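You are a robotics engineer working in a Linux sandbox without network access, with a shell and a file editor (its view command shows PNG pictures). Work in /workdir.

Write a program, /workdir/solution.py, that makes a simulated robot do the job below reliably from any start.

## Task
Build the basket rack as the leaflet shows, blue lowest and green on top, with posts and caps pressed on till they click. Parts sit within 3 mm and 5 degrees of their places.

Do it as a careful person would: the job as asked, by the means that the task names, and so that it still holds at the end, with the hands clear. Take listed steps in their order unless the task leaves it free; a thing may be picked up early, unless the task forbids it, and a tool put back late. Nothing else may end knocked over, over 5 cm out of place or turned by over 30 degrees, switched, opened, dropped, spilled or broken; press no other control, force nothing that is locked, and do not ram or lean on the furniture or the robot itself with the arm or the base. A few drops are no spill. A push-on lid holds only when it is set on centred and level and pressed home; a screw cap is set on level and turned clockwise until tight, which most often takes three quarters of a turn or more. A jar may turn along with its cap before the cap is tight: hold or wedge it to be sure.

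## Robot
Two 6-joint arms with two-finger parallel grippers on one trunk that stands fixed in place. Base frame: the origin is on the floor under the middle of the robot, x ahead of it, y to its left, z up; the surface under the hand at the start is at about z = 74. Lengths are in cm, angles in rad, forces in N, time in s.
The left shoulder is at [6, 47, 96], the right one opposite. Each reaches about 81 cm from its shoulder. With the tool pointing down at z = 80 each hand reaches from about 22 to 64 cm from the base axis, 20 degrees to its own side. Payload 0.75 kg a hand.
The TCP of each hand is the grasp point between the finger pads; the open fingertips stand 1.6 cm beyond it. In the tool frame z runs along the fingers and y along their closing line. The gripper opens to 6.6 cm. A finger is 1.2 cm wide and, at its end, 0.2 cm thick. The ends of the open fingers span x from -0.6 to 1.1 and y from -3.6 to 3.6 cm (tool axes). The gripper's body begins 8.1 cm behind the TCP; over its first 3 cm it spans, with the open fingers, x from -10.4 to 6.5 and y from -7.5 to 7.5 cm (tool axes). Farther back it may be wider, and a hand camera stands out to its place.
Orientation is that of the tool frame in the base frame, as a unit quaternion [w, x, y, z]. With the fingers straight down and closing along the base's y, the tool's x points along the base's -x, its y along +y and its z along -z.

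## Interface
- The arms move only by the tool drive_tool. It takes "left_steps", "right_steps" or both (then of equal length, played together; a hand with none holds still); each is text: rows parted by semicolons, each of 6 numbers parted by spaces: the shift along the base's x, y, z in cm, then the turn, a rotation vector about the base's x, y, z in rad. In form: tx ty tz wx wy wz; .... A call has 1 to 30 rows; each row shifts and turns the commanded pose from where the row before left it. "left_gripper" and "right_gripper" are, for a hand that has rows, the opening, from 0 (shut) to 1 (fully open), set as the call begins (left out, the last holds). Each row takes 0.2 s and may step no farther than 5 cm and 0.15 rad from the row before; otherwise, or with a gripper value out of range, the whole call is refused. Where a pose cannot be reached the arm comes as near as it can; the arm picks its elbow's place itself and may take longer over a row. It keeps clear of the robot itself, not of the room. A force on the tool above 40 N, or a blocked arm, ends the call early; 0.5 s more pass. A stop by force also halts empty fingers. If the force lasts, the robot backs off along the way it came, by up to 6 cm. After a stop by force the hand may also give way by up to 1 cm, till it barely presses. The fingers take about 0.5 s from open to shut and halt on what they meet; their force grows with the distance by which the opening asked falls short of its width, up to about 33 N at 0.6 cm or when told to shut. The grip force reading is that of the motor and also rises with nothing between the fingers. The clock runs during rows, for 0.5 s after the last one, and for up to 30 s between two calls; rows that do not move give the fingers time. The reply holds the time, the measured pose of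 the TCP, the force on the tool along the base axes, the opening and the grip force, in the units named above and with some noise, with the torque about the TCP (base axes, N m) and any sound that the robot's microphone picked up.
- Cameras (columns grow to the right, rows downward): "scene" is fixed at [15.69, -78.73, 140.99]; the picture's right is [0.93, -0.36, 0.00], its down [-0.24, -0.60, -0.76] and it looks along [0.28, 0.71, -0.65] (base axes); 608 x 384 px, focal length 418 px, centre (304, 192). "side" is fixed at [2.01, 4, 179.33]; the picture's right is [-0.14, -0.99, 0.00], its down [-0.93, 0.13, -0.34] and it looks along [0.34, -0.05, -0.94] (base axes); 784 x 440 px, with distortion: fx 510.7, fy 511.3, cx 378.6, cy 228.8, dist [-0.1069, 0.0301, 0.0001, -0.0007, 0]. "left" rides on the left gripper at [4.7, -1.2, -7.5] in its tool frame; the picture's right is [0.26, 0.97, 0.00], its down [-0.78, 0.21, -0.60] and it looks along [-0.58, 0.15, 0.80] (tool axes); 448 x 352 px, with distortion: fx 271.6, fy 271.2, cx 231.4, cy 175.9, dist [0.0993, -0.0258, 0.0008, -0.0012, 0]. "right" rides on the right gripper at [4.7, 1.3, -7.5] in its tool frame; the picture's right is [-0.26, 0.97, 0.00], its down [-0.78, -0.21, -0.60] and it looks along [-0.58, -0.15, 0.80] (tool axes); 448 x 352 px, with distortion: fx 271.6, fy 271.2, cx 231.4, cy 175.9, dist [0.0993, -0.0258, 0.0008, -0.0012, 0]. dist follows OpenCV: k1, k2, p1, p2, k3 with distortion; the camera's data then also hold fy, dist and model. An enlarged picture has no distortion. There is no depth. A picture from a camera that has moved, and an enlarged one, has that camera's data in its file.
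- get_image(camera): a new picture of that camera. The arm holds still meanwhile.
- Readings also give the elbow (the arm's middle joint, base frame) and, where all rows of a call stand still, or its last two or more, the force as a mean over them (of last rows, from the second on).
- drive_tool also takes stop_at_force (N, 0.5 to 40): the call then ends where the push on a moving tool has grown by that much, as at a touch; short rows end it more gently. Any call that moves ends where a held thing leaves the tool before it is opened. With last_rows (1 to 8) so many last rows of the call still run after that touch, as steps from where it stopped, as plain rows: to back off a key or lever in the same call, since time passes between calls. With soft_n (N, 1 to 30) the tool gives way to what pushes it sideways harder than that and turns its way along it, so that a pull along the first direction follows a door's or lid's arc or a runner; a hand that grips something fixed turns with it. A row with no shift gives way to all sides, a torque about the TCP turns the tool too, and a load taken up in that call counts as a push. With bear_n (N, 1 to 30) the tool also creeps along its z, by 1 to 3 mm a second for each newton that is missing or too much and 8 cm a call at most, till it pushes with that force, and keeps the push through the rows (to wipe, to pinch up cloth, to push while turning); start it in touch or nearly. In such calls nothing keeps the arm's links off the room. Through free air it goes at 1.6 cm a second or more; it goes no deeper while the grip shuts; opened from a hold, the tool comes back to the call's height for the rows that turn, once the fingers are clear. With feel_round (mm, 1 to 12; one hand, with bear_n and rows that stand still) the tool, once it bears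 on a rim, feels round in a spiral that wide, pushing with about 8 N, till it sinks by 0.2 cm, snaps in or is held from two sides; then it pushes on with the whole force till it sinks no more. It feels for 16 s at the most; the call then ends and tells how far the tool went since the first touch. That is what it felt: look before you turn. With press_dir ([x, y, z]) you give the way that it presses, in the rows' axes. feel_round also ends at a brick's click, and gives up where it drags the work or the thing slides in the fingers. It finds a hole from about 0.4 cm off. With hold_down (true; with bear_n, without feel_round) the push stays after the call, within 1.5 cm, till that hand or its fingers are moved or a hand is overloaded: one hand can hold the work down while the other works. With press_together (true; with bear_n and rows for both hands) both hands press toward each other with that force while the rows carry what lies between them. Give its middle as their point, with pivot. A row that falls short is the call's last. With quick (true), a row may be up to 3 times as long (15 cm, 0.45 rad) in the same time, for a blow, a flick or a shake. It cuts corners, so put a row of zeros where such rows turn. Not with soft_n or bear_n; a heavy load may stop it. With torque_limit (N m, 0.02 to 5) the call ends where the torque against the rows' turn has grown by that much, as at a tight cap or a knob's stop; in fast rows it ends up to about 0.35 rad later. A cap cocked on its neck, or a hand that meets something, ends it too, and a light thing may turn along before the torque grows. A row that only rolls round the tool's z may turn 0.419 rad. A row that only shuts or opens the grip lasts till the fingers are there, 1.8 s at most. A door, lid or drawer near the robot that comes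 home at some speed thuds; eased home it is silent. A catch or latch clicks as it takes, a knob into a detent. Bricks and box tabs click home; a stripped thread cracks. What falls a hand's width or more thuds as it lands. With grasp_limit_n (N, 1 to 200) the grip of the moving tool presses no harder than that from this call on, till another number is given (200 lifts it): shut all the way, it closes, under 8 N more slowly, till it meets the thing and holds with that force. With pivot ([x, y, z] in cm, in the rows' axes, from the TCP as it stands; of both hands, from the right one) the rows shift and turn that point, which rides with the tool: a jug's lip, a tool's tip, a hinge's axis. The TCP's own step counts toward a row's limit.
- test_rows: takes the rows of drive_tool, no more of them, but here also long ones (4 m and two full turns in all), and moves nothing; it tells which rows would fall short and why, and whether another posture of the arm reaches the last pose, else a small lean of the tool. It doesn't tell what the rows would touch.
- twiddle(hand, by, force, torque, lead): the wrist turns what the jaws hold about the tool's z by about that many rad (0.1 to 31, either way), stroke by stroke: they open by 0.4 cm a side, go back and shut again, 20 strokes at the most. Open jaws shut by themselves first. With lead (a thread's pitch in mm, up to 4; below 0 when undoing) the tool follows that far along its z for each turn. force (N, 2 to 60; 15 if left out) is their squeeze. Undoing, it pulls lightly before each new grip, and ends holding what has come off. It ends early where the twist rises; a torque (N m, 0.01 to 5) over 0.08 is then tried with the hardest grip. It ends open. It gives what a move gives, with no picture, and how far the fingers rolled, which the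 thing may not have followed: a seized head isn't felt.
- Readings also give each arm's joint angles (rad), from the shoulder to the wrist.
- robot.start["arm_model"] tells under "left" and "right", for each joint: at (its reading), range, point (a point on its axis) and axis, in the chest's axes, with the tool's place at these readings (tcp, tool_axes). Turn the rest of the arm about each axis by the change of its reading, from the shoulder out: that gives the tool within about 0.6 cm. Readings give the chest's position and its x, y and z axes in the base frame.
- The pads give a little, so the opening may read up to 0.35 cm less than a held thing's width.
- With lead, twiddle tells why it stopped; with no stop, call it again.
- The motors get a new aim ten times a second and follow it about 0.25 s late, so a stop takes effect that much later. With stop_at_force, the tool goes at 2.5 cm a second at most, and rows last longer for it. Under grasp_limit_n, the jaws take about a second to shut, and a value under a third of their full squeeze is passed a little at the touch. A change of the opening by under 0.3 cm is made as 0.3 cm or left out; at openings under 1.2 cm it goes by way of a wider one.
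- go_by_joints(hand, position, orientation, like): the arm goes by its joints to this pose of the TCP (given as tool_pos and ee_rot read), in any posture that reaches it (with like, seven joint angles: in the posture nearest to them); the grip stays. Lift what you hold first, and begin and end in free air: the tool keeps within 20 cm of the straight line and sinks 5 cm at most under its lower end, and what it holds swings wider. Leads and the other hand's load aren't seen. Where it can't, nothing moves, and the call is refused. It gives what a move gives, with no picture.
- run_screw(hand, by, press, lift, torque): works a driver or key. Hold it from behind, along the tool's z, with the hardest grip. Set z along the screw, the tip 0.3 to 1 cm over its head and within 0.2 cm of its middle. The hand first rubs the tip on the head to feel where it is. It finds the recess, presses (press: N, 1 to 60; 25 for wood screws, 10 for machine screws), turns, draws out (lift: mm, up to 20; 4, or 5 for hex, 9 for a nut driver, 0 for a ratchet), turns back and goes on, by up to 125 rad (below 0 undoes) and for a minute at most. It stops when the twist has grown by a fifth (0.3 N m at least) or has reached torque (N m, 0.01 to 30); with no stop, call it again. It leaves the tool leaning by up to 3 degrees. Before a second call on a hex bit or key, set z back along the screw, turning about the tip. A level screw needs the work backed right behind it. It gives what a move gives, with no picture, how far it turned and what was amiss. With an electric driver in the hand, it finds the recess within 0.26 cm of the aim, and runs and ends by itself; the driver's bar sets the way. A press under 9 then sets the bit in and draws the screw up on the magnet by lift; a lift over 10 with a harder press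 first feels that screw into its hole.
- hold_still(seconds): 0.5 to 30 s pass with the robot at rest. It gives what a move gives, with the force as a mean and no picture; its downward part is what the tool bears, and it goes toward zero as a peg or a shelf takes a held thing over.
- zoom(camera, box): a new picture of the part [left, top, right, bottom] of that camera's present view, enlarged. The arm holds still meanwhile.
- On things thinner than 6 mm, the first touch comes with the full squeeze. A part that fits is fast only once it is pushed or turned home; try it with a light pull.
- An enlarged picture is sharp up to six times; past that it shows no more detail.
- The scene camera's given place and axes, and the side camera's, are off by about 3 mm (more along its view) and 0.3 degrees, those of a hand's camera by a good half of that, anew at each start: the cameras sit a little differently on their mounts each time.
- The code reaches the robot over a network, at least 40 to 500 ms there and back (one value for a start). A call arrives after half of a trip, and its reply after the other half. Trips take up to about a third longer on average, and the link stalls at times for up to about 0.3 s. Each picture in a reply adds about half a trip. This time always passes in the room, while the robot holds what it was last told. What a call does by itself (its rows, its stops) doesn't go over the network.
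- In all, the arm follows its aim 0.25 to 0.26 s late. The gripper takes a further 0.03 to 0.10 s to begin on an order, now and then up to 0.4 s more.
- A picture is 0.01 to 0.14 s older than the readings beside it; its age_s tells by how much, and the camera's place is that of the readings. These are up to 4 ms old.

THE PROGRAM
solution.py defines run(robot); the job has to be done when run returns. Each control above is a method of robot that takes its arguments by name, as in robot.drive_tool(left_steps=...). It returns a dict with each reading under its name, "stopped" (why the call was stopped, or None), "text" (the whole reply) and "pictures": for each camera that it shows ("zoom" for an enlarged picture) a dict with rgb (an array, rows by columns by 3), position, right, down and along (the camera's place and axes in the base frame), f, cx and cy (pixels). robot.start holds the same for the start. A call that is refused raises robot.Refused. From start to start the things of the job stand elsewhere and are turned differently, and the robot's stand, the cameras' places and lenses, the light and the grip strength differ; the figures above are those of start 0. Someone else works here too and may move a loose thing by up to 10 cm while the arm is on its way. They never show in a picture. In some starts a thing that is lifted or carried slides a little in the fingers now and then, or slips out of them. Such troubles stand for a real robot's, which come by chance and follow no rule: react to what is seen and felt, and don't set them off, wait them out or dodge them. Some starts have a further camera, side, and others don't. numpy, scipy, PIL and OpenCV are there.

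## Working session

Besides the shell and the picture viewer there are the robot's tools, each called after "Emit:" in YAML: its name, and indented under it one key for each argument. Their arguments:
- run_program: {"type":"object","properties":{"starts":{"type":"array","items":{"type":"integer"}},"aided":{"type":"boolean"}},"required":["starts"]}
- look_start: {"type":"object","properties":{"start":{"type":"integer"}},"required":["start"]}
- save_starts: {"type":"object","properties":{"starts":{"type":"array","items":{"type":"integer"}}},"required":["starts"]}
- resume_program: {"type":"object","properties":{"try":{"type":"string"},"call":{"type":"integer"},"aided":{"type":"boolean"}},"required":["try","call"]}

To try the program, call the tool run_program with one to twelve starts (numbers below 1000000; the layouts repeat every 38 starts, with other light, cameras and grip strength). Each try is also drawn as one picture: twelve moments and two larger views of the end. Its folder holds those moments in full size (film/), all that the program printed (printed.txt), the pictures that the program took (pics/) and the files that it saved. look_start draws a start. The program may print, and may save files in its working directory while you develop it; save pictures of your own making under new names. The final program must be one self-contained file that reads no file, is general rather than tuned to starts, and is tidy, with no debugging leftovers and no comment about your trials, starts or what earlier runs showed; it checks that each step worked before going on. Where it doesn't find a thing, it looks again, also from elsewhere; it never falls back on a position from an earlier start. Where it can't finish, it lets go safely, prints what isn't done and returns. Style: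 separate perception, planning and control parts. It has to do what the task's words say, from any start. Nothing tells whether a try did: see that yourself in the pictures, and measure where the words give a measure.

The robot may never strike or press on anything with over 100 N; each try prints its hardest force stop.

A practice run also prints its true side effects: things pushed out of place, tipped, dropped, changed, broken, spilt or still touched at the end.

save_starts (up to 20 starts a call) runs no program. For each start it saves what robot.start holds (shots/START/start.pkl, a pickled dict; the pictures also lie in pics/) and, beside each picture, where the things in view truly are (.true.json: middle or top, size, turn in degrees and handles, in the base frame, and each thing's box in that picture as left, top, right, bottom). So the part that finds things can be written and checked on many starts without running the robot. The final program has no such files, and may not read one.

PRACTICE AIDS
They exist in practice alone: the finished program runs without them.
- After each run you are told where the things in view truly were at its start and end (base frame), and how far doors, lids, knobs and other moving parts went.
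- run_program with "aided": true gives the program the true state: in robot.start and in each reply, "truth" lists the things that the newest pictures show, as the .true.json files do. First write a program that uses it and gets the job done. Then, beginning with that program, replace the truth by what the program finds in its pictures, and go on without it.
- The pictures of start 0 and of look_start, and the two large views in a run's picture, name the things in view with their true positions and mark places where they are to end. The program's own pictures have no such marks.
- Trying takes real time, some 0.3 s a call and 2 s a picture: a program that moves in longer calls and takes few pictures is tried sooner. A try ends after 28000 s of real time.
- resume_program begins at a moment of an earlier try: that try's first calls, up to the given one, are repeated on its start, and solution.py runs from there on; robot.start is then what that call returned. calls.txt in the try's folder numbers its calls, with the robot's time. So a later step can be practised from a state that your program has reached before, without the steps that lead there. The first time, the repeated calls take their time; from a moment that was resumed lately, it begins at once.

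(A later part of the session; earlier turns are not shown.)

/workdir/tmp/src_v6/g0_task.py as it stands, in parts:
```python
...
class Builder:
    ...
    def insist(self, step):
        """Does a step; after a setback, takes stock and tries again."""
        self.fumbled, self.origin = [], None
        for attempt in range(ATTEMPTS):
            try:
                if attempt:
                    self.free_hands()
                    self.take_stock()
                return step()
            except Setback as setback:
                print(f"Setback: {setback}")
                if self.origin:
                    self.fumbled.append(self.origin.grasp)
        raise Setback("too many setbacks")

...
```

```bash
cd /workdir; for d in runs/019_*; do echo "$d snaps $(grep -c 'heard: snap' $d/trace.txt) pops $(grep -c 'heard: pop' $d/trace.txt) $(grep JUDGE $d/trace.txt | cut -c1-60)"; grep "PRINT\|FAILED" $d/trace.txt | sed -E 's/ [0-9]+s c[0-9]+\]/]/; s/PRINT //; s/Setback: //' | grep -v injected | cut -c1-110; done
```

```text
runs/019_start50 snaps 12 pops 0 [1059 1450s c69] JUDGE 17 PASS ['cup 2.0mm 0deg tilt2', 'pos
[99] a basket seems to have been moved
[147] INJECT drop cap(41.9,9.4,82.1)
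[216] INJECT drop blue(53.5,7.5,83.7)
[894] INJECT drop cup(41.9,-31.1,83.2)
runs/019_start51 snaps 12 pops 0 [1245 1977s c95] JUDGE 16 PASS ['cup 2.2mm 0deg tilt2', 'pos
[60] a basket seems to have been moved
[126] a basket can't be taken off the site
[201] INJECT drop blue(49.7,-4.0,83.4)
[653] the right arm was stopped: out of reach
[716] the right arm was stopped: out of reach
[854] INJECT drop cap(35.0,-17.4,82.0)
[1130] INJECT drop cup(34.2,-26.7,83.6)
runs/019_start52 snaps 12 pops 0 [1058 1177s c75] JUDGE 16 PASS ['post 1.3mm 0deg tilt0', 'po
[80] the fingers shut to 0.00 cm on the post
[208] INJECT drop blue(56.0,12.3,83.3)
[696] INJECT drop cap(36.2,-21.8,82.4)
[948] INJECT drop cup(31.9,-14.0,83.2)
runs/019_start53 snaps 12 pops 0 [990 1161s c66] JUDGE 16 PASS ['post 1.3mm 0deg tilt0', 'pos
[605] INJECT drop cap(43.7,-8.1,109.9)
[879] INJECT drop cup(41.1,-36.8,83.6)
runs/019_start54 snaps 12 pops 0 [979 1180s c64] JUDGE 16 PASS ['post 2.1mm 0deg tilt0', 'pos
[541] INJECT drop green(62.6,-33.3,83.4)
[609] INJECT drop cap(28.7,36.0,82.2)
[831] INJECT drop cup(31.9,25.0,83.5)
runs/019_start55 snaps 12 pops 0 [1129 1570s c88] JUDGE 16 PASS ['post 1.6mm 0deg tilt0', 'ba
[572] INJECT drop green(53.1,-24.4,83.6)
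[715] INJECT drop cap(22.6,-25.2,82.1)
[898] INJECT drop cup(30.4,19.0,83.2)
[1038] the cup doesn't sit in its seat
runs/019_start56 snaps 12 pops 0 [1287 1817s c149] JUDGE 16 PASS ['cup 1.5mm 0deg tilt2', 'di
[193] Not found: white post
[198] the cup isn't where it was
[240] INJECT drop cup(26.9,2.8,83.4)
[294] INJECT drop blue(49.3,6.5,83.7)
[612] INJECT drop post(41.0,-8.4,101.0)
[654] the post isn't where it was
[740] the post lies otherwise than was thought
[1001] INJECT drop cap(38.8,-12.2,82.3)
runs/019_start57 snaps 12 pops 0 [922 1468s c62] JUDGE 16 PASS ['cup 1.5mm 0deg tilt2', 'cap 
[253] the left arm was stopped: stopped in row 6 (left hand): the held thing left the tool; the commanded pose
[454] INJECT drop green(57.4,-27.3,83.4)
[519] INJECT drop cap(37.8,-16.7,82.3)
[827] INJECT drop cup(36.6,22.4,83.5)
runs/019_start76 snaps 12 pops 0 [974 1082s c72] JUDGE 16 PASS ['post 1.8mm 0deg tilt0', 'pos
[77] INJECT drop post(39.1,28.9,81.9)
[154] INJECT drop cup(32.5,22.2,83.4)
[610] INJECT drop cap(34.2,-15.0,82.4)
runs/019_start77 snaps 12 pops 0 [1071 1317s c142] JUDGE 17 PASS ['post 1.7mm 0deg tilt0', 'c
[80] INJECT drop cap(39.7,-6.0,82.3)
[326] INJECT drop pink(53.1,37.4,83.6)
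[463] INJECT drop post(27.9,-6.7,100.9)
[909] INJECT drop cup(28.2,-24.3,83.6)
runs/019_start78 snaps 12 pops 0 [1016 1093s c68] JUDGE 18 PASS ['post 2.3mm 0deg tilt0', 'po
[640] INJECT drop cap(24.8,12.5,110.1)
[898] INJECT drop cup(32.0,-50.8,83.5)
runs/019_start85 snaps 2 pops 0 [849 1178s c147] JUDGE 16 FAIL ['basket 516.0mm 65deg tilt0'
[80] the fingers shut to 0.00 cm on the post
[130] INJECT drop cap(26.5,9.3,82.1)
[202] INJECT drop post(43.8,9.7,89.6)
[372] Not found: white post
[458] the post or the rack has shifted too far
[463] the left arm was stopped: stopped in row 21 (left hand): the force on the tool passed its limit at 43 N 
[640] Not found: white post
[755] the post or the rack has shifted too far
[796] the left arm was stopped: stopped in row 13 (left hand): the held thing left the tool; the commanded pos
[808] the rack doesn't show
[820] the rack doesn't show
[832] the rack doesn't show
[844] the rack doesn't show
[844] FAILED Setback('too many setbacks')
```

```bash
cd /workdir; wc -l src/*.py; cat src/g0_task.py
```

```text
   106 src/a0_head.py
    69 src/b0_kin.py
    61 src/b1_model.py
   158 src/c0_shapes.py
   115 src/c1_parts.py
   389 src/d0_vision.py
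   155 src/d1_detect.py
    96 src/d2_survey.py
    65 src/d3_eyes.py
   155 src/d4_track.py
   194 src/e0_room.py
   300 src/e1_grasp.py
   175 src/f0_control.py
   596 src/g0_task.py
  2634 total


# =============================================================================
# The job
# =============================================================================

# Postures of the right arm that show the table and bring out its errors; mirrored for the left.
SURVEY_POSTURES = np.array([
    [0.39, 0.08, 1.97, 0.99, 0.38, 1.37], [-0.19, -0.40, 2.14, 0.71, 1.14, 1.57],
    [0.55, 0.22, 1.65, -0.03, 1.94, -0.04], [0.95, -0.03, 1.90, -0.05, 1.24, -0.86],
    [0.17, 0.06, 1.68, -0.46, 1.31, -1.66], [0.82, 0.55, 1.06, -0.59, 1.38, -1.29],
    [0.90, 0.49, 1.36, -0.92, 1.56, -1.77], [1.54, 0.05, 2.20, -1.20, 0.93, -1.60]])
# Height above its seat at which a part first meets the rack.
ENTRY = {"post": PEG_LENGTH, "cap": PEG_LENGTH, "basket": PEG_LENGTH, "divider": 4.2, "cup": 1.45}
EMPTY = 0.1             # fingers that shut farther than this hold nothing
ATTEMPTS = 6
HANDY, UTMOST = 3.6, 18.0      # costs of a transfer that is taken at once, and of one that is still tried
SEAT_SHIFT, SEAT_TURN = 0.22, math.radians(4.5)     # how far off its seat a part may be
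SEATING_FORCE, CLICK_FORCE = 3.0, 36.0


class Builder:
    def __init__(self, robot):
        self.arms = {side: Arm(robot, side) for side in SIDES}
        self.eyes = Eyes(robot, self.arms)
        eyes = [placement.pose()[:3, 3] for placement in self.eyes.fixed.values()]
        self.parking = {side: parking_posture(arm.model, eyes) for side, arm in self.arms.items()}
        self.loose, self.region, self.rack = [], None, Rack(np.eye(4))
        self.holder = self.held = self.hold = None  # an arm, the part in it, and that part's pose in its tool frame
        self.origin = self.resting = None           # the stance in which it was taken, and where it last had support
        self.focus = np.array([43, 0, TABLE])       # where the work is going on
        self.prepared = 0                           # the last step for which room has been made
        self.fumbled = []                           # grasps with which the present step has gone wrong
        self.doubted = []                           # places from which a part has seemed to be gone

    # ---- What is where

    @property
    def scene(self):
        return [*self.loose, *self.rack.seats]

    def parts(self, kind, colour):
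        return [body for body in self.loose if (body.kind, body.colour) == (kind, colour)]

    def other(self, arm):
        return next(other for other in self.arms.values() if other is not arm)

    def nearer(self, point):
        return min(self.arms.values(), key=lambda arm: norm(arm.model.shoulder - point))

    def room_among(self, side, bodies, other_q):
        other = self.other(self.arms[side])
        solids = [*((body.shape, body.pose) for body in bodies), *arm_solids(other.model, other_q),
                  (finger_shape(other.opening), other.model.true_tool(other_q))]
        return Room(self.arms[side].model, solids, self.region)

    def room(self, side, *without, stage=None):
        """An arm's room with the other parked: now, or at a later one of the leaflet's steps."""
        bodies = self.scene
        if stage is not None:
            needed = [step[:2] for step in STEPS[stage:]]
            bodies = [body for body in self.loose if (body.kind, body.colour) in needed]
            bodies += [Body(kind, colour, self.rack.pose @ seat)
                       for kind, colour, seats in STEPS[:stage] for seat in seats]
        return self.room_among(side, [body for body in bodies if body not in without],
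                               self.parking[self.other(self.arms[side]).side])

    def room_now(self, arm):
        if self.holder:
            self.held.set_pose(self.holder.tool @ self.hold)
        bodies = [body for body in self.scene if not (arm is self.holder and body is self.held)]
        return self.room_among(arm.side, bodies, self.other(arm).q)

    def survey(self):
        for arm in self.arms.values():
            arm.reset_aim()
            arm.follow([np.r_[arm.q[0], PARKED[1:5], arm.q[5]], PARKED, self.parking[arm.side]], rest=1)
        survey = Survey()
        for name in self.eyes.fixed:
            survey.add(self.eyes.look(name), trusted=True)
        for side, arm in self.arms.items():
            for q in SURVEY_POSTURES:
                arm.follow([q * arm.model.signs], rest=1)
                survey.add(self.eyes.look(side))
            arm.follow([self.parking[side]])
        survey.review()
        self.loose = survey.bodies
        for body in self.loose:
            body.set_pose(body.pose)
        if not self.loose:
            raise Setback("no parts show")
        self.region = Region(self.loose)
        if missing_from(self.loose):
            self.take_stock()
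        self.rack.move(choose_site(self.region, self.loose))

    def check_on(self, arm, body):
        """Fits a loose body anew as the arm sees it; a setback if it isn't there."""
        views = self.eyes.look_at([body], self.scene, [arm.side, *self.eyes.fixed])
        if refit_resting(views, body, self.scene, arm.side)[0] <= BORNE_OUT:
            raise Setback(f"the {body.kind} isn't where it was")

    def check_around(self):
        """A setback if any loose part seems to have left its place."""
        views = [self.eyes.look(name).frozen() for name in self.eyes.lenses]
        for body in vanished(views, [body for body in self.loose if body is not self.held], self.scene):
            if not any(norm(body.middle - place) < 1 for place in self.doubted):
                self.focus = body.middle
                self.doubted.append(body.middle)
                raise Setback(f"a {body.kind} seems to have been moved")

    def views_of(self, spot, steepness):
        """Views of the surroundings of a spot, by the nearer hand and the fixed cameras."""
        arm = self.nearer(spot)
        self.park(self.other(arm))
        self.watch(arm, spot, 30.0, steepness)
        around = spot + block((-17, 17), (-17, 17), (TABLE - spot[2], 5))
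        return [view.frozen() for view in (self.eyes.look(arm.side),
                                           *(self.eyes.look(name, around) for name in self.eyes.fixed))]

    def take_stock(self):
        """Checks the parts round the focus, and searches farther and farther for any that are gone."""
        if len(self.rack.seats) == 1:       # the bare blue basket is as easily moved as any loose part
            self.count_out(*self.rack.seats)
        if self.rack.seats and not any(
                find_rack(self.views_of(self.rack.top_tier()[0].middle, steepness), self.rack, self.loose)
                for steepness in (1.0, 0.6)):
            raise Setback("the rack doesn't show")
        grid = np.array(list(itertools.product((28, 43, 58), np.arange(-52, 53, 21), [TABLE])), float)
        spots = [self.focus, *(body.middle for body in self.rack.top_tier()[:1]),
                 *grid[np.argsort(norm(grid - self.focus, axis=1))]]
        phantoms = []
        for steepness, spot in itertools.product((1.0, 0.6), spots):
            views = self.views_of(spot, steepness)
            for body in list(self.loose):
                if norm(body.middle[:2] - spot[:2]) < 12 + body.shape.radius:
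                    share, count = refit_resting(views, body, self.scene)
                    if share < DOUBTFUL and count >= 12:
                        self.loose.remove(body)
            for body in find_strays(views, self.rack, self.scene, phantoms):
                both = views[:1] + self.views_of(body.middle, 1.6 - steepness)
                body, sightings = best_fitting(look_alikes(body), slackened(both), self.scene, (8, 4, 2))
                body.set_pose(body.pose)
                if consensus([s.view for s in sightings], body, self.scene) > BORNE_OUT:
                    self.loose.append(body)
                    self.prepared = 0
                else:
                    phantoms.append(body)
            if not missing_from(self.scene):
                return
        print("Not found:", ", ".join(f"{colour} {kind}" for kind, colour in missing_from(self.scene)))

    def measure_held(self, focus):
        """Finds how the held part sits in the fingers; if it shows poorly, the other hand looks too."""
        arm, body = self.holder, self.held
        if arm.opening < EMPTY:
            raise Setback(f"the {body.kind} has slipped out")
        for steepness in (None, 0.5, 0.85):
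            if steepness and not self.watch(self.other(arm), focus + 3 * UP, 26.0, steepness):
                break
            body.set_pose(arm.tool @ self.hold)
            views = self.eyes.look_at([body, *self.rack.top_tier()], self.scene, self.eyes.lenses, focus)
            body.set_pose(arm.tool @ self.hold)
            part_share, rack_share = fit_with_rack(views, body, held_placements(body, arm.tool),
                                                   self.rack, self.scene, arm.side)
            if min(part_share, rack_share) > BORNE_OUT:
                break
        if rack_share < DOUBTFUL:
            raise Setback("the rack isn't where it was")
        if part_share < DOUBTFUL:
            raise Setback(f"the {body.kind} doesn't show in the fingers")
        self.hold = inverse(arm.tool) @ body.pose

    def inspect(self, body, seat):
        """Checks by sight that a loose body sits in its seat; a setback if it doesn't."""
        middle = frame(body.shape.middle)
        for steepness in (None, 0.9, 0.6):
            body.set_pose(self.rack.pose @ seat)
            self.focus = body.middle
            if steepness:
                self.watch(self.nearer(body.middle), body.middle, 24.0, steepness)
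            views = self.eyes.look_at([body, *self.rack.top_tier()], self.scene, self.eyes.lenses, body.middle)
            free = Placement.near(body.pose, [0.3] * 3 + [0.03] * 3, frame(body.middle))
            shares = fit_with_rack(views, body, [free], self.rack, self.scene)
            error = difference(body.pose @ middle, self.rack.pose @ seat @ middle)
            if min(shares) > BORNE_OUT and norm(error[:3]) < SEAT_SHIFT and norm(error[3:]) < SEAT_TURN:
                return
        raise Setback(f"the {body.kind} doesn't sit in its seat")

    # ---- Moves

    def load(self, arm):
        return moved_probes(self.hold, part_probes(self.held.kind)) if arm is self.holder else None

    def travel(self, arm, q, opening=None):
        route = None if q is None else self.room_now(arm).route(arm.q, q, opening or arm.opening, self.load(arm))
        if route is None:
            raise Setback(f"the {arm.side} arm has no clear way")
        arm.follow(route, rest=1, opening=opening)

    def slide(self, arm, pose, pace=0.5):
        q, path = arm.q, []
        way = difference(pose, arm.tool)
        count = math.ceil(norm(way[:3]) / 2.2 + 1e-3)
        for k in range(count):
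            q = arm.model.true_joints(nudged(arm.tool, way * (k + 1) / count), q)
            if q is None:
                raise Setback(f"the {arm.side} arm doesn't reach")
            path.append(q)
        arm.follow(path, pace, rest=1)

    def park(self, arm):
        if np.abs(arm.q - self.parking[arm.side]).max() > 0.1:
            self.travel(arm, self.parking[arm.side])

    def withdraw(self, arm):
        """Draws the hand away from what it is close to."""
        room = self.room_now(arm)

        def clearance(way):
            path = room.straight(arm.tool, shifted(arm.tool, way), 1.5)
            return sum(room.clearance(q, arm.opening) for q in path) if path else -np.inf

        back = -arm.tool[:3, 2]
        ways = [UP] if arm is self.holder else [unit(UP + back), UP, back]
        way = max((STANDOFF * way for way in ways), key=clearance)
        if room.clearance(arm.q, arm.opening, self.load(arm)) < 2 and clearance(way) > -np.inf:
            self.slide(arm, shifted(arm.tool, way))

    def watch(self, arm, target, distance, steepness):
        """Turns an arm's camera on a point, if it can."""
        route = vantage(self.room_now(arm), arm.q, target, distance, steepness)
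        if route:
            arm.follow(route, rest=1, opening=FULL_OPENING)
        return bool(route)

    def pick(self, transfer):
        arm, stance, grasp = self.arms[transfer.side], transfer.pick, transfer.grasp
        body, self.focus = stance.subject, stance.subject.middle
        self.origin = stance
        self.park(self.other(arm))
        self.travel(arm, stance.room.posture(shifted(stance.tool, stance.way)), stance.opening)
        planned = body.pose
        self.check_on(arm, body)
        self.check_around()
        motion = body.pose @ inverse(planned)
        if body.kind in ("post", "cap") and abs(body.pose[2, 2]) > 0.9:
            motion = frame(body.pose[:3, 3] - planned[:3, 3])
        tool = motion @ stance.tool
        if norm(difference(tool, stance.tool) * ERROR_WEIGHTS) > 1.2:
            raise Setback(f"the {body.kind} lies otherwise than was thought")
        self.slide(arm, shifted(tool, 0.25 * UP))
        arm.nudge(tool)
        arm.settle(tool, 0.14, 2)
        arm.grip(0.0)
        width = arm.opening
        if not max(grasp.width - 0.4, EMPTY) < width < grasp.width + 0.1 + 2 * abs(grasp.skew):
            arm.grip(stance.opening)
            raise Setback(f"the fingers shut to {width:.2f} cm on the {body.kind}")
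        self.holder, self.held, self.resting, body.raised = arm, body, body.pose, True
        self.hold = inverse(arm.tool) @ tool @ inverse(grasp.pose)
        self.slide(arm, shifted(tool, stance.lift))

    def part_with(self):
        """Takes the held part to have stayed where it last had support."""
        self.held.set_pose(self.resting)
        self.focus, self.held.raised = self.held.middle, False
        self.holder = self.held = None

    def let_go(self, stance):
        arm = self.holder
        arm.grip(stance.opening)
        self.part_with()
        self.slide(arm, shifted(arm.tool, stance.way))

    def set_down(self, stance):
        arm, body = self.holder, self.held
        self.travel(arm, stance.room.posture(shifted(stance.tool, stance.lift)))
        self.focus = stance.tool[:3, 3]
        if stance is self.origin:           # after a setback, anything may be in the way
            for share in np.linspace(0.8, 0, 5):
                if arm.lower(shifted(stance.tool, share * stance.lift), 1.5) > 0.8:
                    break
        else:
            body.set_pose(arm.tool @ self.hold)
            self.check_around()
            self.slide(arm, shifted(stance.tool, 0.6 * UP))
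            if arm.lower(stance.tool, 0.6) > 0.8:
                raise Setback(f"something is under the {body.kind}")
        self.resting = stance.tool @ inverse(stance.grasp.pose)
        self.let_go(stance)
        self.check_on(arm, body)

    def free_hands(self):
        """Brings the arms into free air, and puts a held part back where it was taken from."""
        for arm in self.arms.values():
            arm.call("hold_still", seconds=1.0)
        if self.holder and self.holder.opening < EMPTY:
            self.part_with()
        for arm in self.arms.values():
            self.withdraw(arm)
            arm.reset_aim()
        if self.holder:
            focus = self.focus
            self.set_down(self.origin)
            self.focus = focus

    # ---- Seating a part

    def seated_tool(self, stance, seat):
        """The tool pose that puts the held part on its seat, nearest to the planned one."""
        kind = self.held.kind
        pose = self.rack.pose @ seat
        if kind in ("post", "cap"):
            turn = inverse(pose) @ stance.tool @ self.hold
            pose = pose @ turn_z(math.atan2(turn[1, 0] - turn[0, 1], turn[0, 0] + turn[1, 1]))
        elif pose[:3, 0] @ stance.part_pose[:3, 0] < 0:
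            pose = pose @ turn_z(math.pi)
        tool = pose @ inverse(self.hold)
        if norm(difference(tool, stance.tool) * ERROR_WEIGHTS) > 4:
            raise Setback(f"the {kind} or the rack has shifted too far")
        return tool

    def align(self, stance, seat, offset, tolerance):
        """Brings the held part to an offset from its seat, by sight; gives the seated tool pose."""
        arm = self.holder
        for _ in range(4):
            self.measure_held((self.rack.pose @ seat)[:3, 3])
            tool = self.seated_tool(stance, seat)
            error = norm(difference(shifted(tool, offset), arm.tool) * ERROR_WEIGHTS)
            if error > 0.5:
                self.slide(arm, shifted(tool, offset + 0.2 * UP), 0.3)
            arm.settle(shifted(tool, offset), tolerance)
            if error < 2.5 * tolerance:
                break
        return tool

    def seat_held(self, stance, seat):
        arm, body = self.holder, self.held
        kind, entry = body.kind, ENTRY[body.kind]
        clicks, fine = kind in ("post", "cap"), kind in ("divider", "cup")
        self.focus = stance.part_pose[:3, 3]
        self.travel(arm, stance.room.posture(shifted(stance.tool, stance.lift)))
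        if kind != "post" or stance.tool[2, 0] < -0.3:      # else the hand's own camera sees enough
            self.watch(self.other(arm), self.focus + 3 * UP, 28.0, 0.6)
        if not fine:
            self.slide(arm, shifted(stance.tool, (entry + 1.5) * UP))
        if kind == "cup":
            outward = -stance.part_pose[:3, 1]
            self.align(stance, seat, 1.4 * outward + 5.8 * UP, 1.0)
            self.align(stance, seat, 0.7 * outward + (entry + 0.6) * UP, 0.2)
        for attempt in range(ATTEMPTS):
            heard = arm.clicks
            if attempt == 2:
                self.watch(self.other(arm), self.focus + UP, 22.0, 0.4)
            tool = self.align(stance, seat, (entry + 0.4) * UP, 0.06 if fine else 0.1)
            self.resting = self.rack.pose @ seat
            if arm.lower(shifted(tool, (entry - 0.7) * UP), 0.4 if fine else 0.6) < 0.3:
                if not fine:
                    break
                self.measure_held((self.rack.pose @ seat)[:3, 3])
                tool = self.seated_tool(stance, seat)
                if norm(difference(tool, arm.tool) * (1, 1, 0, 6, 6, 6)) < 0.35:
                    break
            self.slide(arm, shifted(arm.tool, 1.5 * UP), 0.3)
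        else:
            raise Setback(f"the {kind} doesn't go into its seat")
        if clicks:
            self.click_home(stance, seat, tool, heard)
            return
        if kind == "cup":
            arm.lower(shifted(tool, 0.3 * UP), 0.8)
            arm.settle(shifted(tool, 0.25 * UP), 0.08, 2)
        arm.lower(tool, 0.8)
        if kind != "cup":
            arm.press(SEATING_FORCE)
        self.let_go(stance)
        self.inspect(body, seat)
        self.count_in(body, seat)

    def click_home(self, stance, seat, tool, heard):
        """Presses the held part on. Once it has clicked it is let go, whatever else happens."""
        arm, body = self.holder, self.held
        try:
            arm.lower(tool, 0.8)
            for _ in range(2):
                if arm.clicks <= heard:
                    arm.press(CLICK_FORCE)
        finally:
            if arm.clicks > heard:
                self.count_in(body, seat)
                self.let_go(stance)
        if arm.clicks <= heard:
            if body in self.rack.seats:
                self.count_out(body)
            raise Setback(f"the {body.kind} hasn't clicked home")

    def count_in(self, body, seat):
        self.loose.remove(body)
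        self.rack.add(body, seat)

    def count_out(self, body):
        del self.rack.seats[body]
        self.loose.append(body)

    # ---- Choosing what to do

    def seats_for(self, body):
        """The number of the step that a loose body is for, and the seats on its side of the rack."""
        vacant = [(stage, seat) for stage, (kind, colour, seats) in enumerate(STEPS)
                  if (kind, colour) == (body.kind, body.colour) for seat in self.rack.vacant(seats)]
        sides = [(self.rack.pose @ seat)[1, 3] > self.rack.pose[1, 3] for _, seat in vacant]
        rank = sum(other.middle[1] < body.middle[1] for other in self.parts(body.kind, body.colour))
        own = [item for item, side in zip(vacant, sides) if side == sorted(sides)[rank]]
        return own[0][0], [seat for stage, seat in own if stage == own[0][0]]

    def grasps(self, kind, far=False):
        """The grasps on a kind of part; those like one that has just failed cost more."""
        return [grasp._replace(cost=grasp.cost + sum(norm(grasp.pose[:3, :3] - failed.pose[:3, :3]) < 0.2
                                                     for failed in self.fumbled))
                for grasp in grasps_of(kind) + far_grasps_of(kind) * far]

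    def serves(self, body, pose, limit=HANDY - 1):
        """Whether a body could go straight from a pose to its seat when its turn comes."""
        stage, seats = self.seats_for(body)
        if stage == self.rack.stage():
            stage, seats = None, [self.rack.farthest(seats)]
        return bool(plan_transfer(lambda side, _: self.room(side, body, stage=stage), [Body(body.kind, body.colour, pose)],
                                  [self.rack.pose @ seat for seat in seats], limit))

    def set_aside(self, body, anywhere=True, leave=False):
        """Moves a body to a free spot that serves it, or else anywhere; tells whether it could.

        With leave, its present place has to end up free.
        """
        others = [other for other in self.scene if leave or other is not body]
        shoulders = [arm.model.shoulder for arm in self.arms.values()]
        spots = list(free_spots(self.region, self.rack.pose, body, others, shoulders))
        grasps = self.grasps(body.kind, far=True)
        fallback = plan_transfer(self.room, [body], sum(spots[:12], []), UTMOST, grasps)
        if fallback is None:
            return False
        serving = filter(None, ([pose for pose in spot if self.serves(body, pose)] for spot in spots))
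        transfers = (plan_transfer(self.room, [body], poses, fallback.cost + 2.5, grasps) for poses in serving)
        transfer = next(filter(None, transfers), fallback if anywhere else None)
        if transfer:
            self.pick(transfer)
            self.set_down(transfer.place)
        return transfer is not None

    def blockers(self, body):
        """The fewest loose bodies that have to go for a hand to get at a body."""
        def opens_way(gone):
            return pick_cost(lambda side, _: self.room(side, body, *gone), body, UTMOST) < UTMOST

        gone = sorted((other for other in self.loose if other is not body),
                      key=lambda other: norm(other.middle - body.middle) - other.shape.radius)[:6]
        if not opens_way(gone):
            return []
        for other in sorted(gone, key=lambda other: -other.shape.radius):
            rest = [item for item in gone if item is not other]
            gone = rest if opens_way(rest) else gone
        return gone

    def fetch(self, bodies, goal):
        """Picks up one of the bodies in a grasp that suits the goal pose; gives the stance there."""
        def plan(bodies, limit):
            return plan_transfer(self.room, bodies, [goal], limit, self.grasps(bodies[0].kind))

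        if not bodies:
            raise Setback("the part is missing")
        for _ in range(5):
            transfer = plan(bodies, HANDY)
            bodies = sorted(bodies, key=lambda body: 0 if transfer else pick_cost(self.room, body, HANDY))
            if transfer is None and self.set_aside(bodies[0], anywhere=False):
                transfer = plan(bodies[:1], UTMOST)
            transfer = transfer or plan(bodies, UTMOST)
            if transfer:
                self.pick(transfer)
                return transfer.place
            movable = itertools.chain(bodies, itertools.chain.from_iterable(map(self.blockers, bodies)))
            if not any(self.set_aside(body, leave=True) for body in movable):
                break
        raise Setback(f"no grasp on the {bodies[0].kind} is in reach")

    def on_site(self, body):
        """Whether a body lies where the blue basket is yet to be set."""
        return (not self.rack.seats and body.colour != "blue"
                and footprint_gap(self.rack.pose, body) < SITE_MARGIN - 0.3)

    def in_the_way(self, body):
        """Whether a body lies on the site, or will never again be as easy to reach."""
        stage = self.rack.stage()
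        if self.on_site(body):
            return True
        if body.kind == "basket":
            return False
        later = UTMOST
        for k in range(stage, 1 + max(k for k, step in enumerate(STEPS) if step[0] == body.kind)):
            later = pick_cost(functools.partial(self.room, stage=k + 1), body, later)
            if later < HANDY:
                return False
        return later >= UTMOST or pick_cost(self.room, body, later - 0.5) < later - 0.5

    def make_room(self):
        """Clears the way for the next step, and passes parts across while the rack is still low."""
        pending = list(filter(self.in_the_way, self.loose))
        while moved := next(filter(self.set_aside, pending), None):
            pending.remove(moved)
        if self.rack.stage() == 1:
            for body in [body for body in self.loose if body.kind in ("cap", "divider", "cup")]:
                if not self.serves(body, body.pose, HANDY + 1):
                    self.set_aside(body, anywhere=False)
        self.prepared = self.rack.stage()

    def set_base(self):
        self.make_room()
        if stuck := list(filter(self.on_site, self.loose)):
            self.focus = stuck[0].middle
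            self.rack.move(choose_site(self.region, self.loose, stuck))
            raise Setback(f"a {stuck[0].kind} can't be taken off the site")
        blue = self.parts("basket", "blue")
        if not any(norm(difference(pose, self.rack.pose) * ERROR_WEIGHTS) < 1.5
                   for body in blue for pose in equivalents(body.kind, body.pose)):
            self.set_down(self.fetch(blue, self.rack.pose))
        self.rack.move(blue[0].pose)
        self.count_in(blue[0], np.eye(4))

    def mount(self):
        """Puts the next part on the rack; of several seats, the farthest comes first."""
        if self.prepared < self.rack.stage():
            self.make_room()
        kind, colour, seats = STEPS[self.rack.stage()]
        seat = self.rack.farthest(self.rack.vacant(seats))
        bodies = self.parts(kind, colour)
        meant = [body for body in bodies if any(seat is own for own in self.seats_for(body)[1])]
        there = [body for body in bodies if norm(difference(body.pose, self.rack.pose @ seat)[:3]) < 2]
        self.seat_held(self.fetch(there or meant or bodies, self.rack.pose @ seat), seat)

    def advance(self):
        if self.rack.seats:
            self.mount()
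        else:
            self.set_base()

    def finish(self):
        """Inspects the divider and the cups once more; any that has shifted is mounted again."""
        while self.rack.stage() < len(STEPS):
            self.mount()
        for body, seat in list(self.rack.seats.items()):
            if body.kind in ("divider", "cup"):
                self.count_out(body)
                self.inspect(body, seat)
                self.count_in(body, seat)

    def insist(self, step):
        """Does a step; after a setback, takes stock and tries again."""
        self.fumbled, self.origin = [], None
        for attempt in range(ATTEMPTS):
            try:
                if attempt:
                    self.free_hands()
                    self.take_stock()
                return step()
            except Setback as setback:
                print(f"Setback: {setback}")
                if self.origin:
                    self.fumbled.append(self.origin.grasp)
        raise Setback("too many setbacks")

    def stand_clear(self):
        """Puts down what is held and parks the arms, as far as that can be done."""
        for step in (self.free_hands, *(functools.partial(self.park, arm) for arm in self.arms.values())):
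            try:
                step()
            except Setback as setback:
                print(f"Setback: {setback}")

    def build(self):
        self.survey()
        while self.rack.stage() < len(STEPS):
            self.insist(self.advance)
        self.insist(self.finish)


def run(robot):
    builder = Builder(robot)
    try:
        builder.build()
        print("The rack is built.")
    except Setback as setback:
        left = [f"{len(builder.rack.vacant(seats))} x {colour} {kind}" for kind, colour, seats in STEPS
                if builder.rack.vacant(seats)]
        print(f"Given up: {setback}. Not mounted: {', '.join(left)}.")
    finally:
        builder.stand_clear()
```

```bash
cd /workdir; cat tools/tr.sh; W=190 tools/tr.sh runs/019_start85 195 262
```

```text
#!/bin/bash
# tr.sh RUN from to [grep -v pattern]
awk -F'[][ ]' -v a=$2 -v b=$3 '$2>=a && $2<=b' /workdir/runs/$1/trace.txt | grep -v "${4:-XXXX}" | sed -E 's/ [0-9]+s c[0-9]+\]/]/; s/ +/ /g; s/00000+[0-9]//g' | cut -c1-${W:-210}awk: fatal: cannot open file `/workdir/runs/runs/019_start85/trace.txt' for reading: No such file or directory
```

```bash
cd /workdir; ls runs/019_start85 | head -30; ls runs/019_start85/film; ls runs/019_start85 | wc -l
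```

```text
calls.txt
film
film.png
fit0089.jpg
fit0213.jpg
fit0221.jpg
fit0237.jpg
fit0241.jpg
fit0309.jpg
fit0317.jpg
fit0322.jpg
fit0415.jpg
fit0420.jpg
fit0420.pkl
fit0425.jpg
fit0425.pkl
fit0430.jpg
fit0430.pkl
fit0437.jpg
fit0443.jpg
fit0443.pkl
fit0453.jpg
fit0453.pkl
fit0458.jpg
fit0483.jpg
fit0487.jpg
fit0491.jpg
fit0499.jpg
fit0561.jpg
fit0577.jpg
00_0s.png
01_47s.png
02_100s.png
03_153s.png
04_222s.png
05_310s.png
06_387s.png
07_540s.png
08_741s.png
09_914s.png
10_1099s.png
11_1179s.png
43
```

```bash
cd /workdir; W=190 tools/tr.sh 019_start85 195 345 | head -150
```

```text
[198] nudge [ 1.5 -0.3 -0.3 -3. -3.3 0.4] F0 [ 1. -1. 3.]
[199] nudge [-0.3 -0.6 -0.5 2.8 -1.9 -6.5] F0 [ 2. -1. 1.]
[200] grip 1.95
[201] seat_held <0 0.9 p[45. 10. 83.] z[-0.6 -0.6 -0.5] q[-0.5 1.1 1. -1. 1.6 -1. ] o3.9> [ 9.4 -6.4 4.5]
[202] PRINT INJECT drop post(43.8,9.7,89.6)
[203] grip 3.15
[205] grip 0.00
[205] SETBACK in seat_held injected
[205] PRINT Setback: injected
[205] free_hands
[209] take_stock
[209] views_of [31.02 33.48 75.05] 1.00
[210] watch True left [36.79 34.5 95.5 ]
[213] refit post(31.0,33.5,75.0) [0.00 100]
[213] refit post(47.7,13.0,78.1) [0.62 34]
[213] strays [post(47.7,13.0,78.1)]
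[213] views_of [47.69 13.02 78.1 ] 0.60
[214] watch True left [32.49 12.18 92.39]
[217] views_of [28. 32. 74.] 1.00
[218] watch True left [27.22 27.02 94.64]
[221] refit post(48.1,14.1,78.1) [0.43 46]
[221] strays []
[221] views_of [43. 32. 74.] 1.00
[222] watch True left [40.81 29.41 94.7 ]
[225] strays [post(47.8,13.1,78.1)]
[225] views_of [47.78 13.06 78.1 ] 0.60
[226] watch True left [32.39 12.15 92.36]
[229] views_of [28. 11. 74.] 1.00
[230] watch True left [24.58 9.84 94.97]
[233] strays []
[233] views_of [43. 11. 74.] 1.00
[234] watch True left [40.59 12.8 94.89]
[237] refit post(45.4,7.9,78.1) [0.23 48]
[237] strays []
[237] views_of [58. 32. 74.] 1.00
[238] watch True left [50.22 25.8 92.86]
[241] refit post(63.5,46.6,75.0) [0.50 110]
[241] strays []
[241] views_of [58. 11. 74.] 1.00
[242] watch True left [50.59 15.5 94.29]
[245] strays []
[245] views_of [ 28. -10. 74.] 1.00
[247] watch True right [ 27.31 -13.65 94.87]
[250] strays [post(61.1,13.2,75.0)]
[250] views_of [61.05 13.2 75.05] 0.60
[252] watch True left [48.2 21.1 89.75]
[255] views_of [ 43. -10. 74.] 1.00
[257] watch True right [ 42.35 -14.88 94.8 ]
[260] strays []
[260] views_of [ 58. -10. 74.] 1.00
[261] watch True right [ 50.52 -15.73 93.5 ]
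[264] strays []
[264] views_of [ 28. -31. 74.] 1.00
[265] watch True right [ 33.52 -29.26 94.59]
[268] strays []
[268] views_of [ 43. -31. 74.] 1.00
[269] watch True right [ 42.32 -27.25 95.09]
[272] strays []
[272] views_of [ 58. -31. 74.] 1.00
[273] watch True right [ 54.44 -30.29 95.1 ]
[276] strays []
[276] views_of [ 28. -52. 74.] 1.00
[277] watch True right [ 30.98 -49.72 94.89]
[280] strays []
[280] views_of [ 43. -52. 74.] 1.00
[281] watch True right [ 41.48 -49.4 95.1 ]
[284] strays []
[284] views_of [ 58. -52. 74.] 1.00
[285] watch True right [ 50.31 -47.53 93.03]
[288] strays []
[288] views_of [31.02 33.48 75.05] 0.60
[290] watch True left [40.48 46.8 88.84]
[293] strays []
[293] views_of [28. 32. 74.] 0.60
[294] watch True left [37.48 45.45 87.64]
[297] strays []
[297] views_of [43. 32. 74.] 0.60
[298] watch True left [44.15 41.59 92.96]
[301] strays []
[301] views_of [28. 11. 74.] 0.60
[302] watch True left [36.51 24.11 88.39]
[305] strays []
[305] views_of [43. 11. 74.] 0.60
[306] watch True left [44.06 26.5 88.55]
[309] refit cap(49.5,13.4,75.2) [0.58 64]
[309] strays []
[309] views_of [58. 32. 74.] 0.60
[310] watch True left [53.67 39.84 93.45]
[313] strays []
[313] views_of [58. 11. 74.] 0.60
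[314] watch True left [50.45 24.36 88.71]
[317] refit cap(49.5,13.4,75.2) [0.64 64]
[317] strays []
[317] views_of [ 28. -10. 74.] 0.60
[319] watch True right [ 29.83 -26.18 87.67]
[322] refit post(61.4,46.7,75.0) [0.61 23]
[322] strays [post(61.4,46.7,75.0)]
[322] views_of [61.41 46.69 75.05] 1.00
[324] watch True left [51.64 45.41 93.61]
[327] views_of [ 43. -10. 74.] 0.60
[329] watch True right [ 36.64 -23.87 88.87]
[332] strays [post(72.2,8.0,75.0)]
[332] views_of [72.17 7.99 75.05] 1.00
[334] watch True left [56.91 9.18 89.71]
[337] views_of [ 58. -10. 74.] 0.60
[339] watch True right [ 44.87 -17.85 89.23]
[342] strays []
[342] views_of [ 28. -31. 74.] 0.60
[343] watch True right [ 37.64 -44.2 87.66]
```

View /workdir/runs/019_start85/film.png

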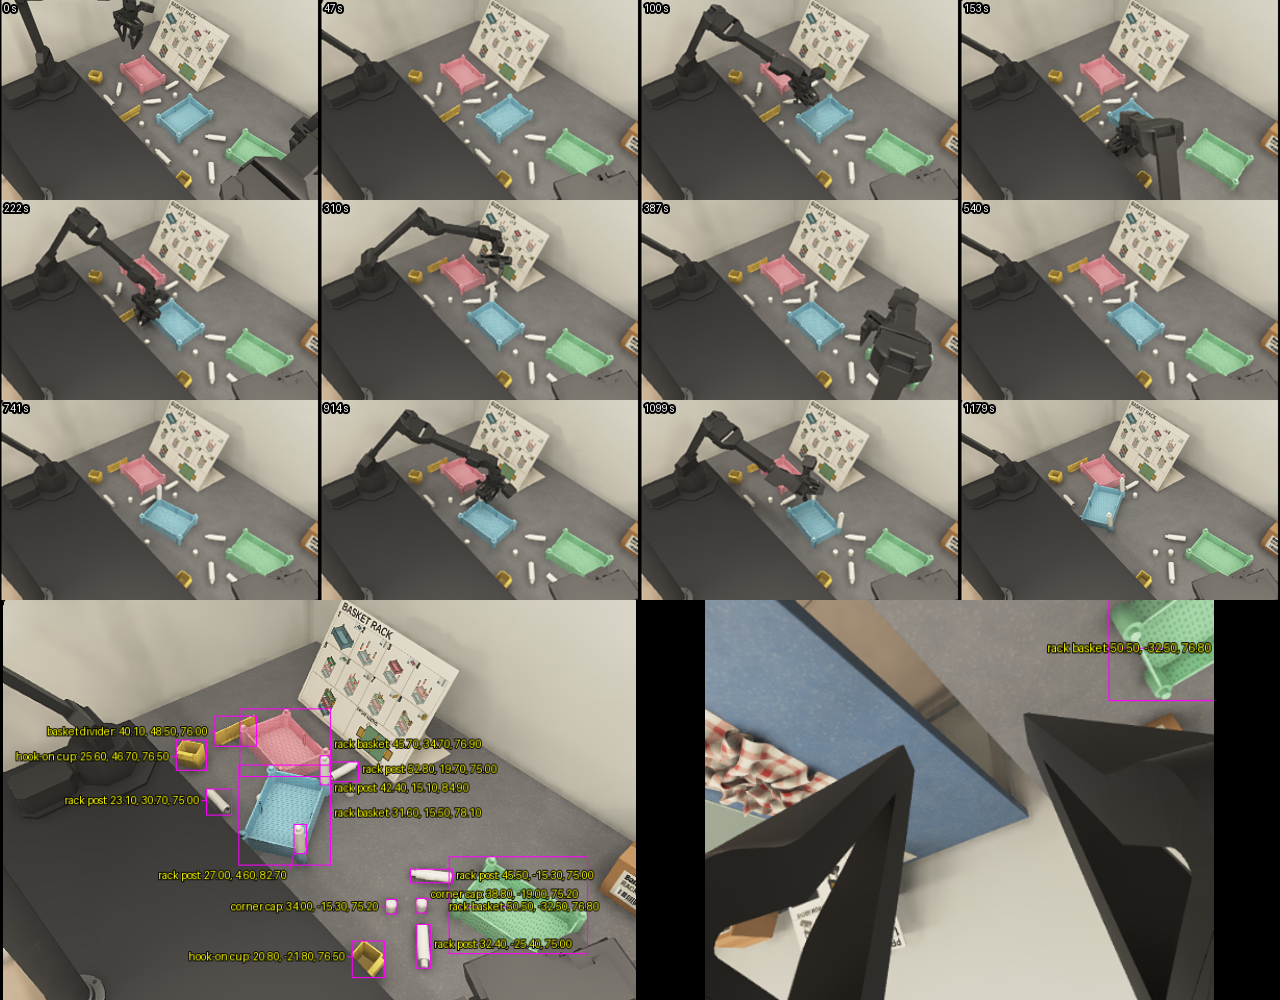

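```bash
cd /workdir; W=200 tools/tr.sh 019_start85 372 500 "views_of\|watch True\|strays \[\]" | head -120
```

```text
[372] PRINT Not found: white post
[372] set_base
[372] make_room
[372] mount
[372] make_room
[372] set_aside post(38.4,17.2,75.0)
[372] pick T[0.9 left w2.1 sk0.0 <post(38.4,17.2,75.0) 0.0 p[38. 17. 76.] z[ 0. -0. -1.] q[-0.8 0.6 1.7 0. 0.8 -0.2] o3.9> -> <1 0.1 p[37. 18. 76.] z[ 0. -0. -1.] q[-0.8 0.6 1.8 0. 0.8 -0.8] o3.9>]
[377] check_on post(38.4,17.2,75.0)
[383] nudge [ 0.5 -1.8 0.6 -0.7 -3.3 -1.9] F0 [-3. 4. 3.]
[384] nudge [ 0.6 0.8 -0.1 5.2 3. 2.7] F0 [-0. -0. 2.]
[385] grip 1.95
[386] set_down <1 0.1 p[37. 18. 76.] z[ 0. -0. -1.] q[-0.8 0.6 1.8 0. 0.8 -0.8] o3.9>
[393] nudge [-0.3 0. 0.6 -0.4 0.4 -7.4] F0 [-1. -0. 3.]
[393] lower 0.06
[394] grip 3.87
[398] check_on post(37.4,18.7,75.1)
[398] pick T[0.7 left w2.1 sk0.0 <post(37.4,18.7,75.1) 0.5 p[36. 19. 76.] z[ 0.6 -0. -0.8] q[-1. 0.5 2.2 1.5 0.6 -2.4] o3.9> -> <0 0.2 p[43. 9. 84.] z[ 0.7 0.4 -0.6] q[-1.1 0.8 1.3 0.9 1.3 1.1] o3.9>]
[402] check_on post(37.4,18.7,75.1)
[408] nudge [ 0.2 1. -0.4 3.9 3.4 -1. ] F0 [-3. 4. 3.]
[409] grip 1.95
[410] seat_held <0 0.2 p[43. 9. 84.] z[ 0.7 0.4 -0.6] q[-1.1 0.8 1.3 0.9 1.3 1.1] o3.9> [ 9.4 -6.4 4.5]
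[415] fit_held [1.00 0.95] left:1.00/51 side:1.00/57 slid [ 0.1 0.4 -0.3 -4. -0.3 -4.6] rack [-5.2 2.7 -0. 63. ]
[415] seated_tool err mm/mrad [ 13.5 -8.6 38. -3.2 -17.1 -13.3]
[417] nudge [ 9.9 -1.7 22.5 -0.4 -48.2 -25.8] F0 [ 10. -10. 27.]
[420] fit_held [0.97 0.53] left:0.96/51 side:0.97/76 slid [-0.2 0.2 0.8 -2.3 -1.9 -2.5] rack [ 0.3 1.6 3. 12.5]
[425] fit_held [0.95 0.53] right:0.90/68 left:1.00/51 side:0.97/75 slid [-0.1 0.1 0.4 -1.2 -1. -1.4] rack [ -0.6 -0.3 -1. -11.4]
[430] fit_held [0.95 0.54] right:0.90/70 left:0.98/51 side:0.97/76 slid [-0.1 0.1 0.4 -1.5 -0.2 -1.7] rack [-0.3 0. -0.1 -3.5]
[430] seated_tool err mm/mrad [ 10. -2.9 36.1 -3.4 -46.7 -29.8]
[432] nudge [ 6.8 -3.6 20. -9.1 -39.8 -9.7] F0 [ 3. 4. 18.]
[433] nudge [ 6.6 -5.1 19.8 -11.5 -43. -21.2] F0 [ 9. -12. 30.]
[437] fit_held [0.97 0.91] right:0.93/76 left:1.00/48 side:0.99/73 slid [ 0.1 -0.2 -0.5 0.3 4. 0.3] rack [-2.4 1.4 -0.6 12.7]
[437] seated_tool err mm/mrad [ 10.2 -7.5 36.8 -10.2 -47.3 -23. ]
[439] nudge [ 8. -2.9 21. -1.1 -42. -25.3] F0 [ 11. -11. 31.]
[443] fit_held [0.95 0.60] right:0.91/74 left:0.98/50 side:0.99/72 slid [-0.2 0.1 0.5 -0.6 -2.1 -0.6] rack [-1.3 0.8 0.9 -2.9]
[443] seated_tool err mm/mrad [ 9.7 -3.6 35.7 -4.3 -39.9 -25.9]
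[445] nudge [ 7.8 -3.2 19.4 -4.6 -39.7 -20.3] F0 [ 8. -8. 32.]
[446] REPLY None ['heard: snap']
[446] nudge [-2.2 -0.3 -3.9 11.2 8.1 -6.3] F0 [ 4. -3. 10.]
[447] nudge [-0.8 -0.5 5.9 8.2 -2.6 -9.4] F0 [-2. -2. 15.]
[448] nudge [ 2.2 0.1 6.2 3.2 -8.7 -9.6] F0 [-1. -2. 20.]
[448] lower 2.06
[453] fit_held [0.97 0.51] scene:0.00/4 right:0.99/72 left:1.00/50 side:1.00/42 slid [-0.2 0.1 0.3 -1.4 1.5 -1.6] rack [ -8.6 7.9 -0.1 104.1]
[458] fit_held [0.96 0.92] right:0.90/73 left:1.00/50 side:1.00/46 slid [ 0.1 -0. -0.3 -1.7 4.4 -2. ] rack [-2.8 4.6 -1.5 1.1]
[458] SETBACK in seated_tool the post or the rack has shifted too far
[458] PRINT Setback: the post or the rack has shifted too far
[458] free_hands
[462] set_down <post(41.9,10.7,86.2) 0.5 p[36. 19. 76.] z[ 0.6 -0. -0.8] q[-1. 0.5 2.2 1.5 0.6 -2.4] o3.9>
[463] REPLY stopped in row 21 (left hand): the force on the tool passed its limit at 43 N (the readings are from after the stop); the commanded pose is now the measured one ['stops so far: 1, the hard
[463] SETBACK in set_down the left arm was stopped: stopped in row 21 (left hand): the force on the tool passed its limit at 43 N (the readings are from after the stop); the commanded pose is now the 
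[463] PRINT Setback: the left arm was stopped: stopped in row 21 (left hand): the force on the tool passed its limit at 43 N (the readings are from after the stop); the commanded pose is now the measu
[463] free_hands
[464] REPLY None ['stops so far: 1, the hardest at 43 N']
[465] REPLY None ['stops so far: 1, the hardest at 43 N']
[466] REPLY None ['stops so far: 1, the hardest at 43 N']
[467] REPLY None ['stops so far: 1, the hardest at 43 N']
[467] set_down <post(39.1,17.2,86.3) 0.5 p[36. 19. 76.] z[ 0.6 -0. -0.8] q[-1. 0.5 2.2 1.5 0.6 -2.4] o3.9>
[468] REPLY None ['stops so far: 1, the hardest at 43 N']
[469] REPLY None ['stops so far: 1, the hardest at 43 N']
[469] nudge [-2.9 2.1 -6.2 1.3 16.4 10.2] F0 [ 0. -1. 3.]
[469] lower -0.62
[470] REPLY None ['stops so far: 1, the hardest at 43 N']
[470] nudge [-3.3 1.9 -6.3 6.4 18.7 5.1] F0 [-3. 4. 3.]
[470] lower -0.63
[471] REPLY None ['stops so far: 1, the hardest at 43 N']
[471] nudge [-2.9 2.5 -5.6 4.9 14.9 9.2] F0 [-2. 3. 3.]
[471] lower -0.56
[472] REPLY None ['stops so far: 1, the hardest at 43 N']
[472] nudge [-3.8 2.4 -6. 1.5 16.3 6.5] F0 [-2. 3. 3.]
[472] lower -0.60
[473] REPLY None ['stops so far: 1, the hardest at 43 N']
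[473] nudge [-2.1 2. -0.8 -2.4 7.8 7.5] F0 [-11. 10. 17.]
[473] lower -0.08
[474] REPLY None ['stops so far: 1, the hardest at 43 N']
[474] grip 3.84
[475] REPLY None ['stops so far: 1, the hardest at 43 N']
[478] check_on post(37.1,18.8,75.1)
[478] take_stock
[479] REPLY None ['stops so far: 1, the hardest at 43 N']
[480] REPLY None ['stops so far: 1, the hardest at 43 N']
[483] refit post(41.1,15.1,78.1) [0.46 54]
[483] refit post(43.3,17.7,78.1) [0.50 70]
[484] REPLY None ['stops so far: 1, the hardest at 43 N']
[487] refit post(41.2,15.2,78.1) [0.45 55]
[487] refit post(43.3,17.7,78.1) [0.54 70]
[488] REPLY None ['stops so far: 1, the hardest at 43 N']
[491] refit post(45.9,20.6,75.0) [0.56 80]
[491] strays [post(45.9,20.6,75.0)]
[492] REPLY None ['stops so far: 1, the hardest at 43 N']
[496] REPLY None ['stops so far: 1, the hardest at 43 N']
[499] refit cap(22.5,0.4,75.2) [0.69 45]
[499] refit post(43.7,18.2,78.1) [0.68 56]
[499] strays [post(43.7,18.2,78.1)]
[500] REPLY None ['stops so far: 1, the hardest at 43 N']
```

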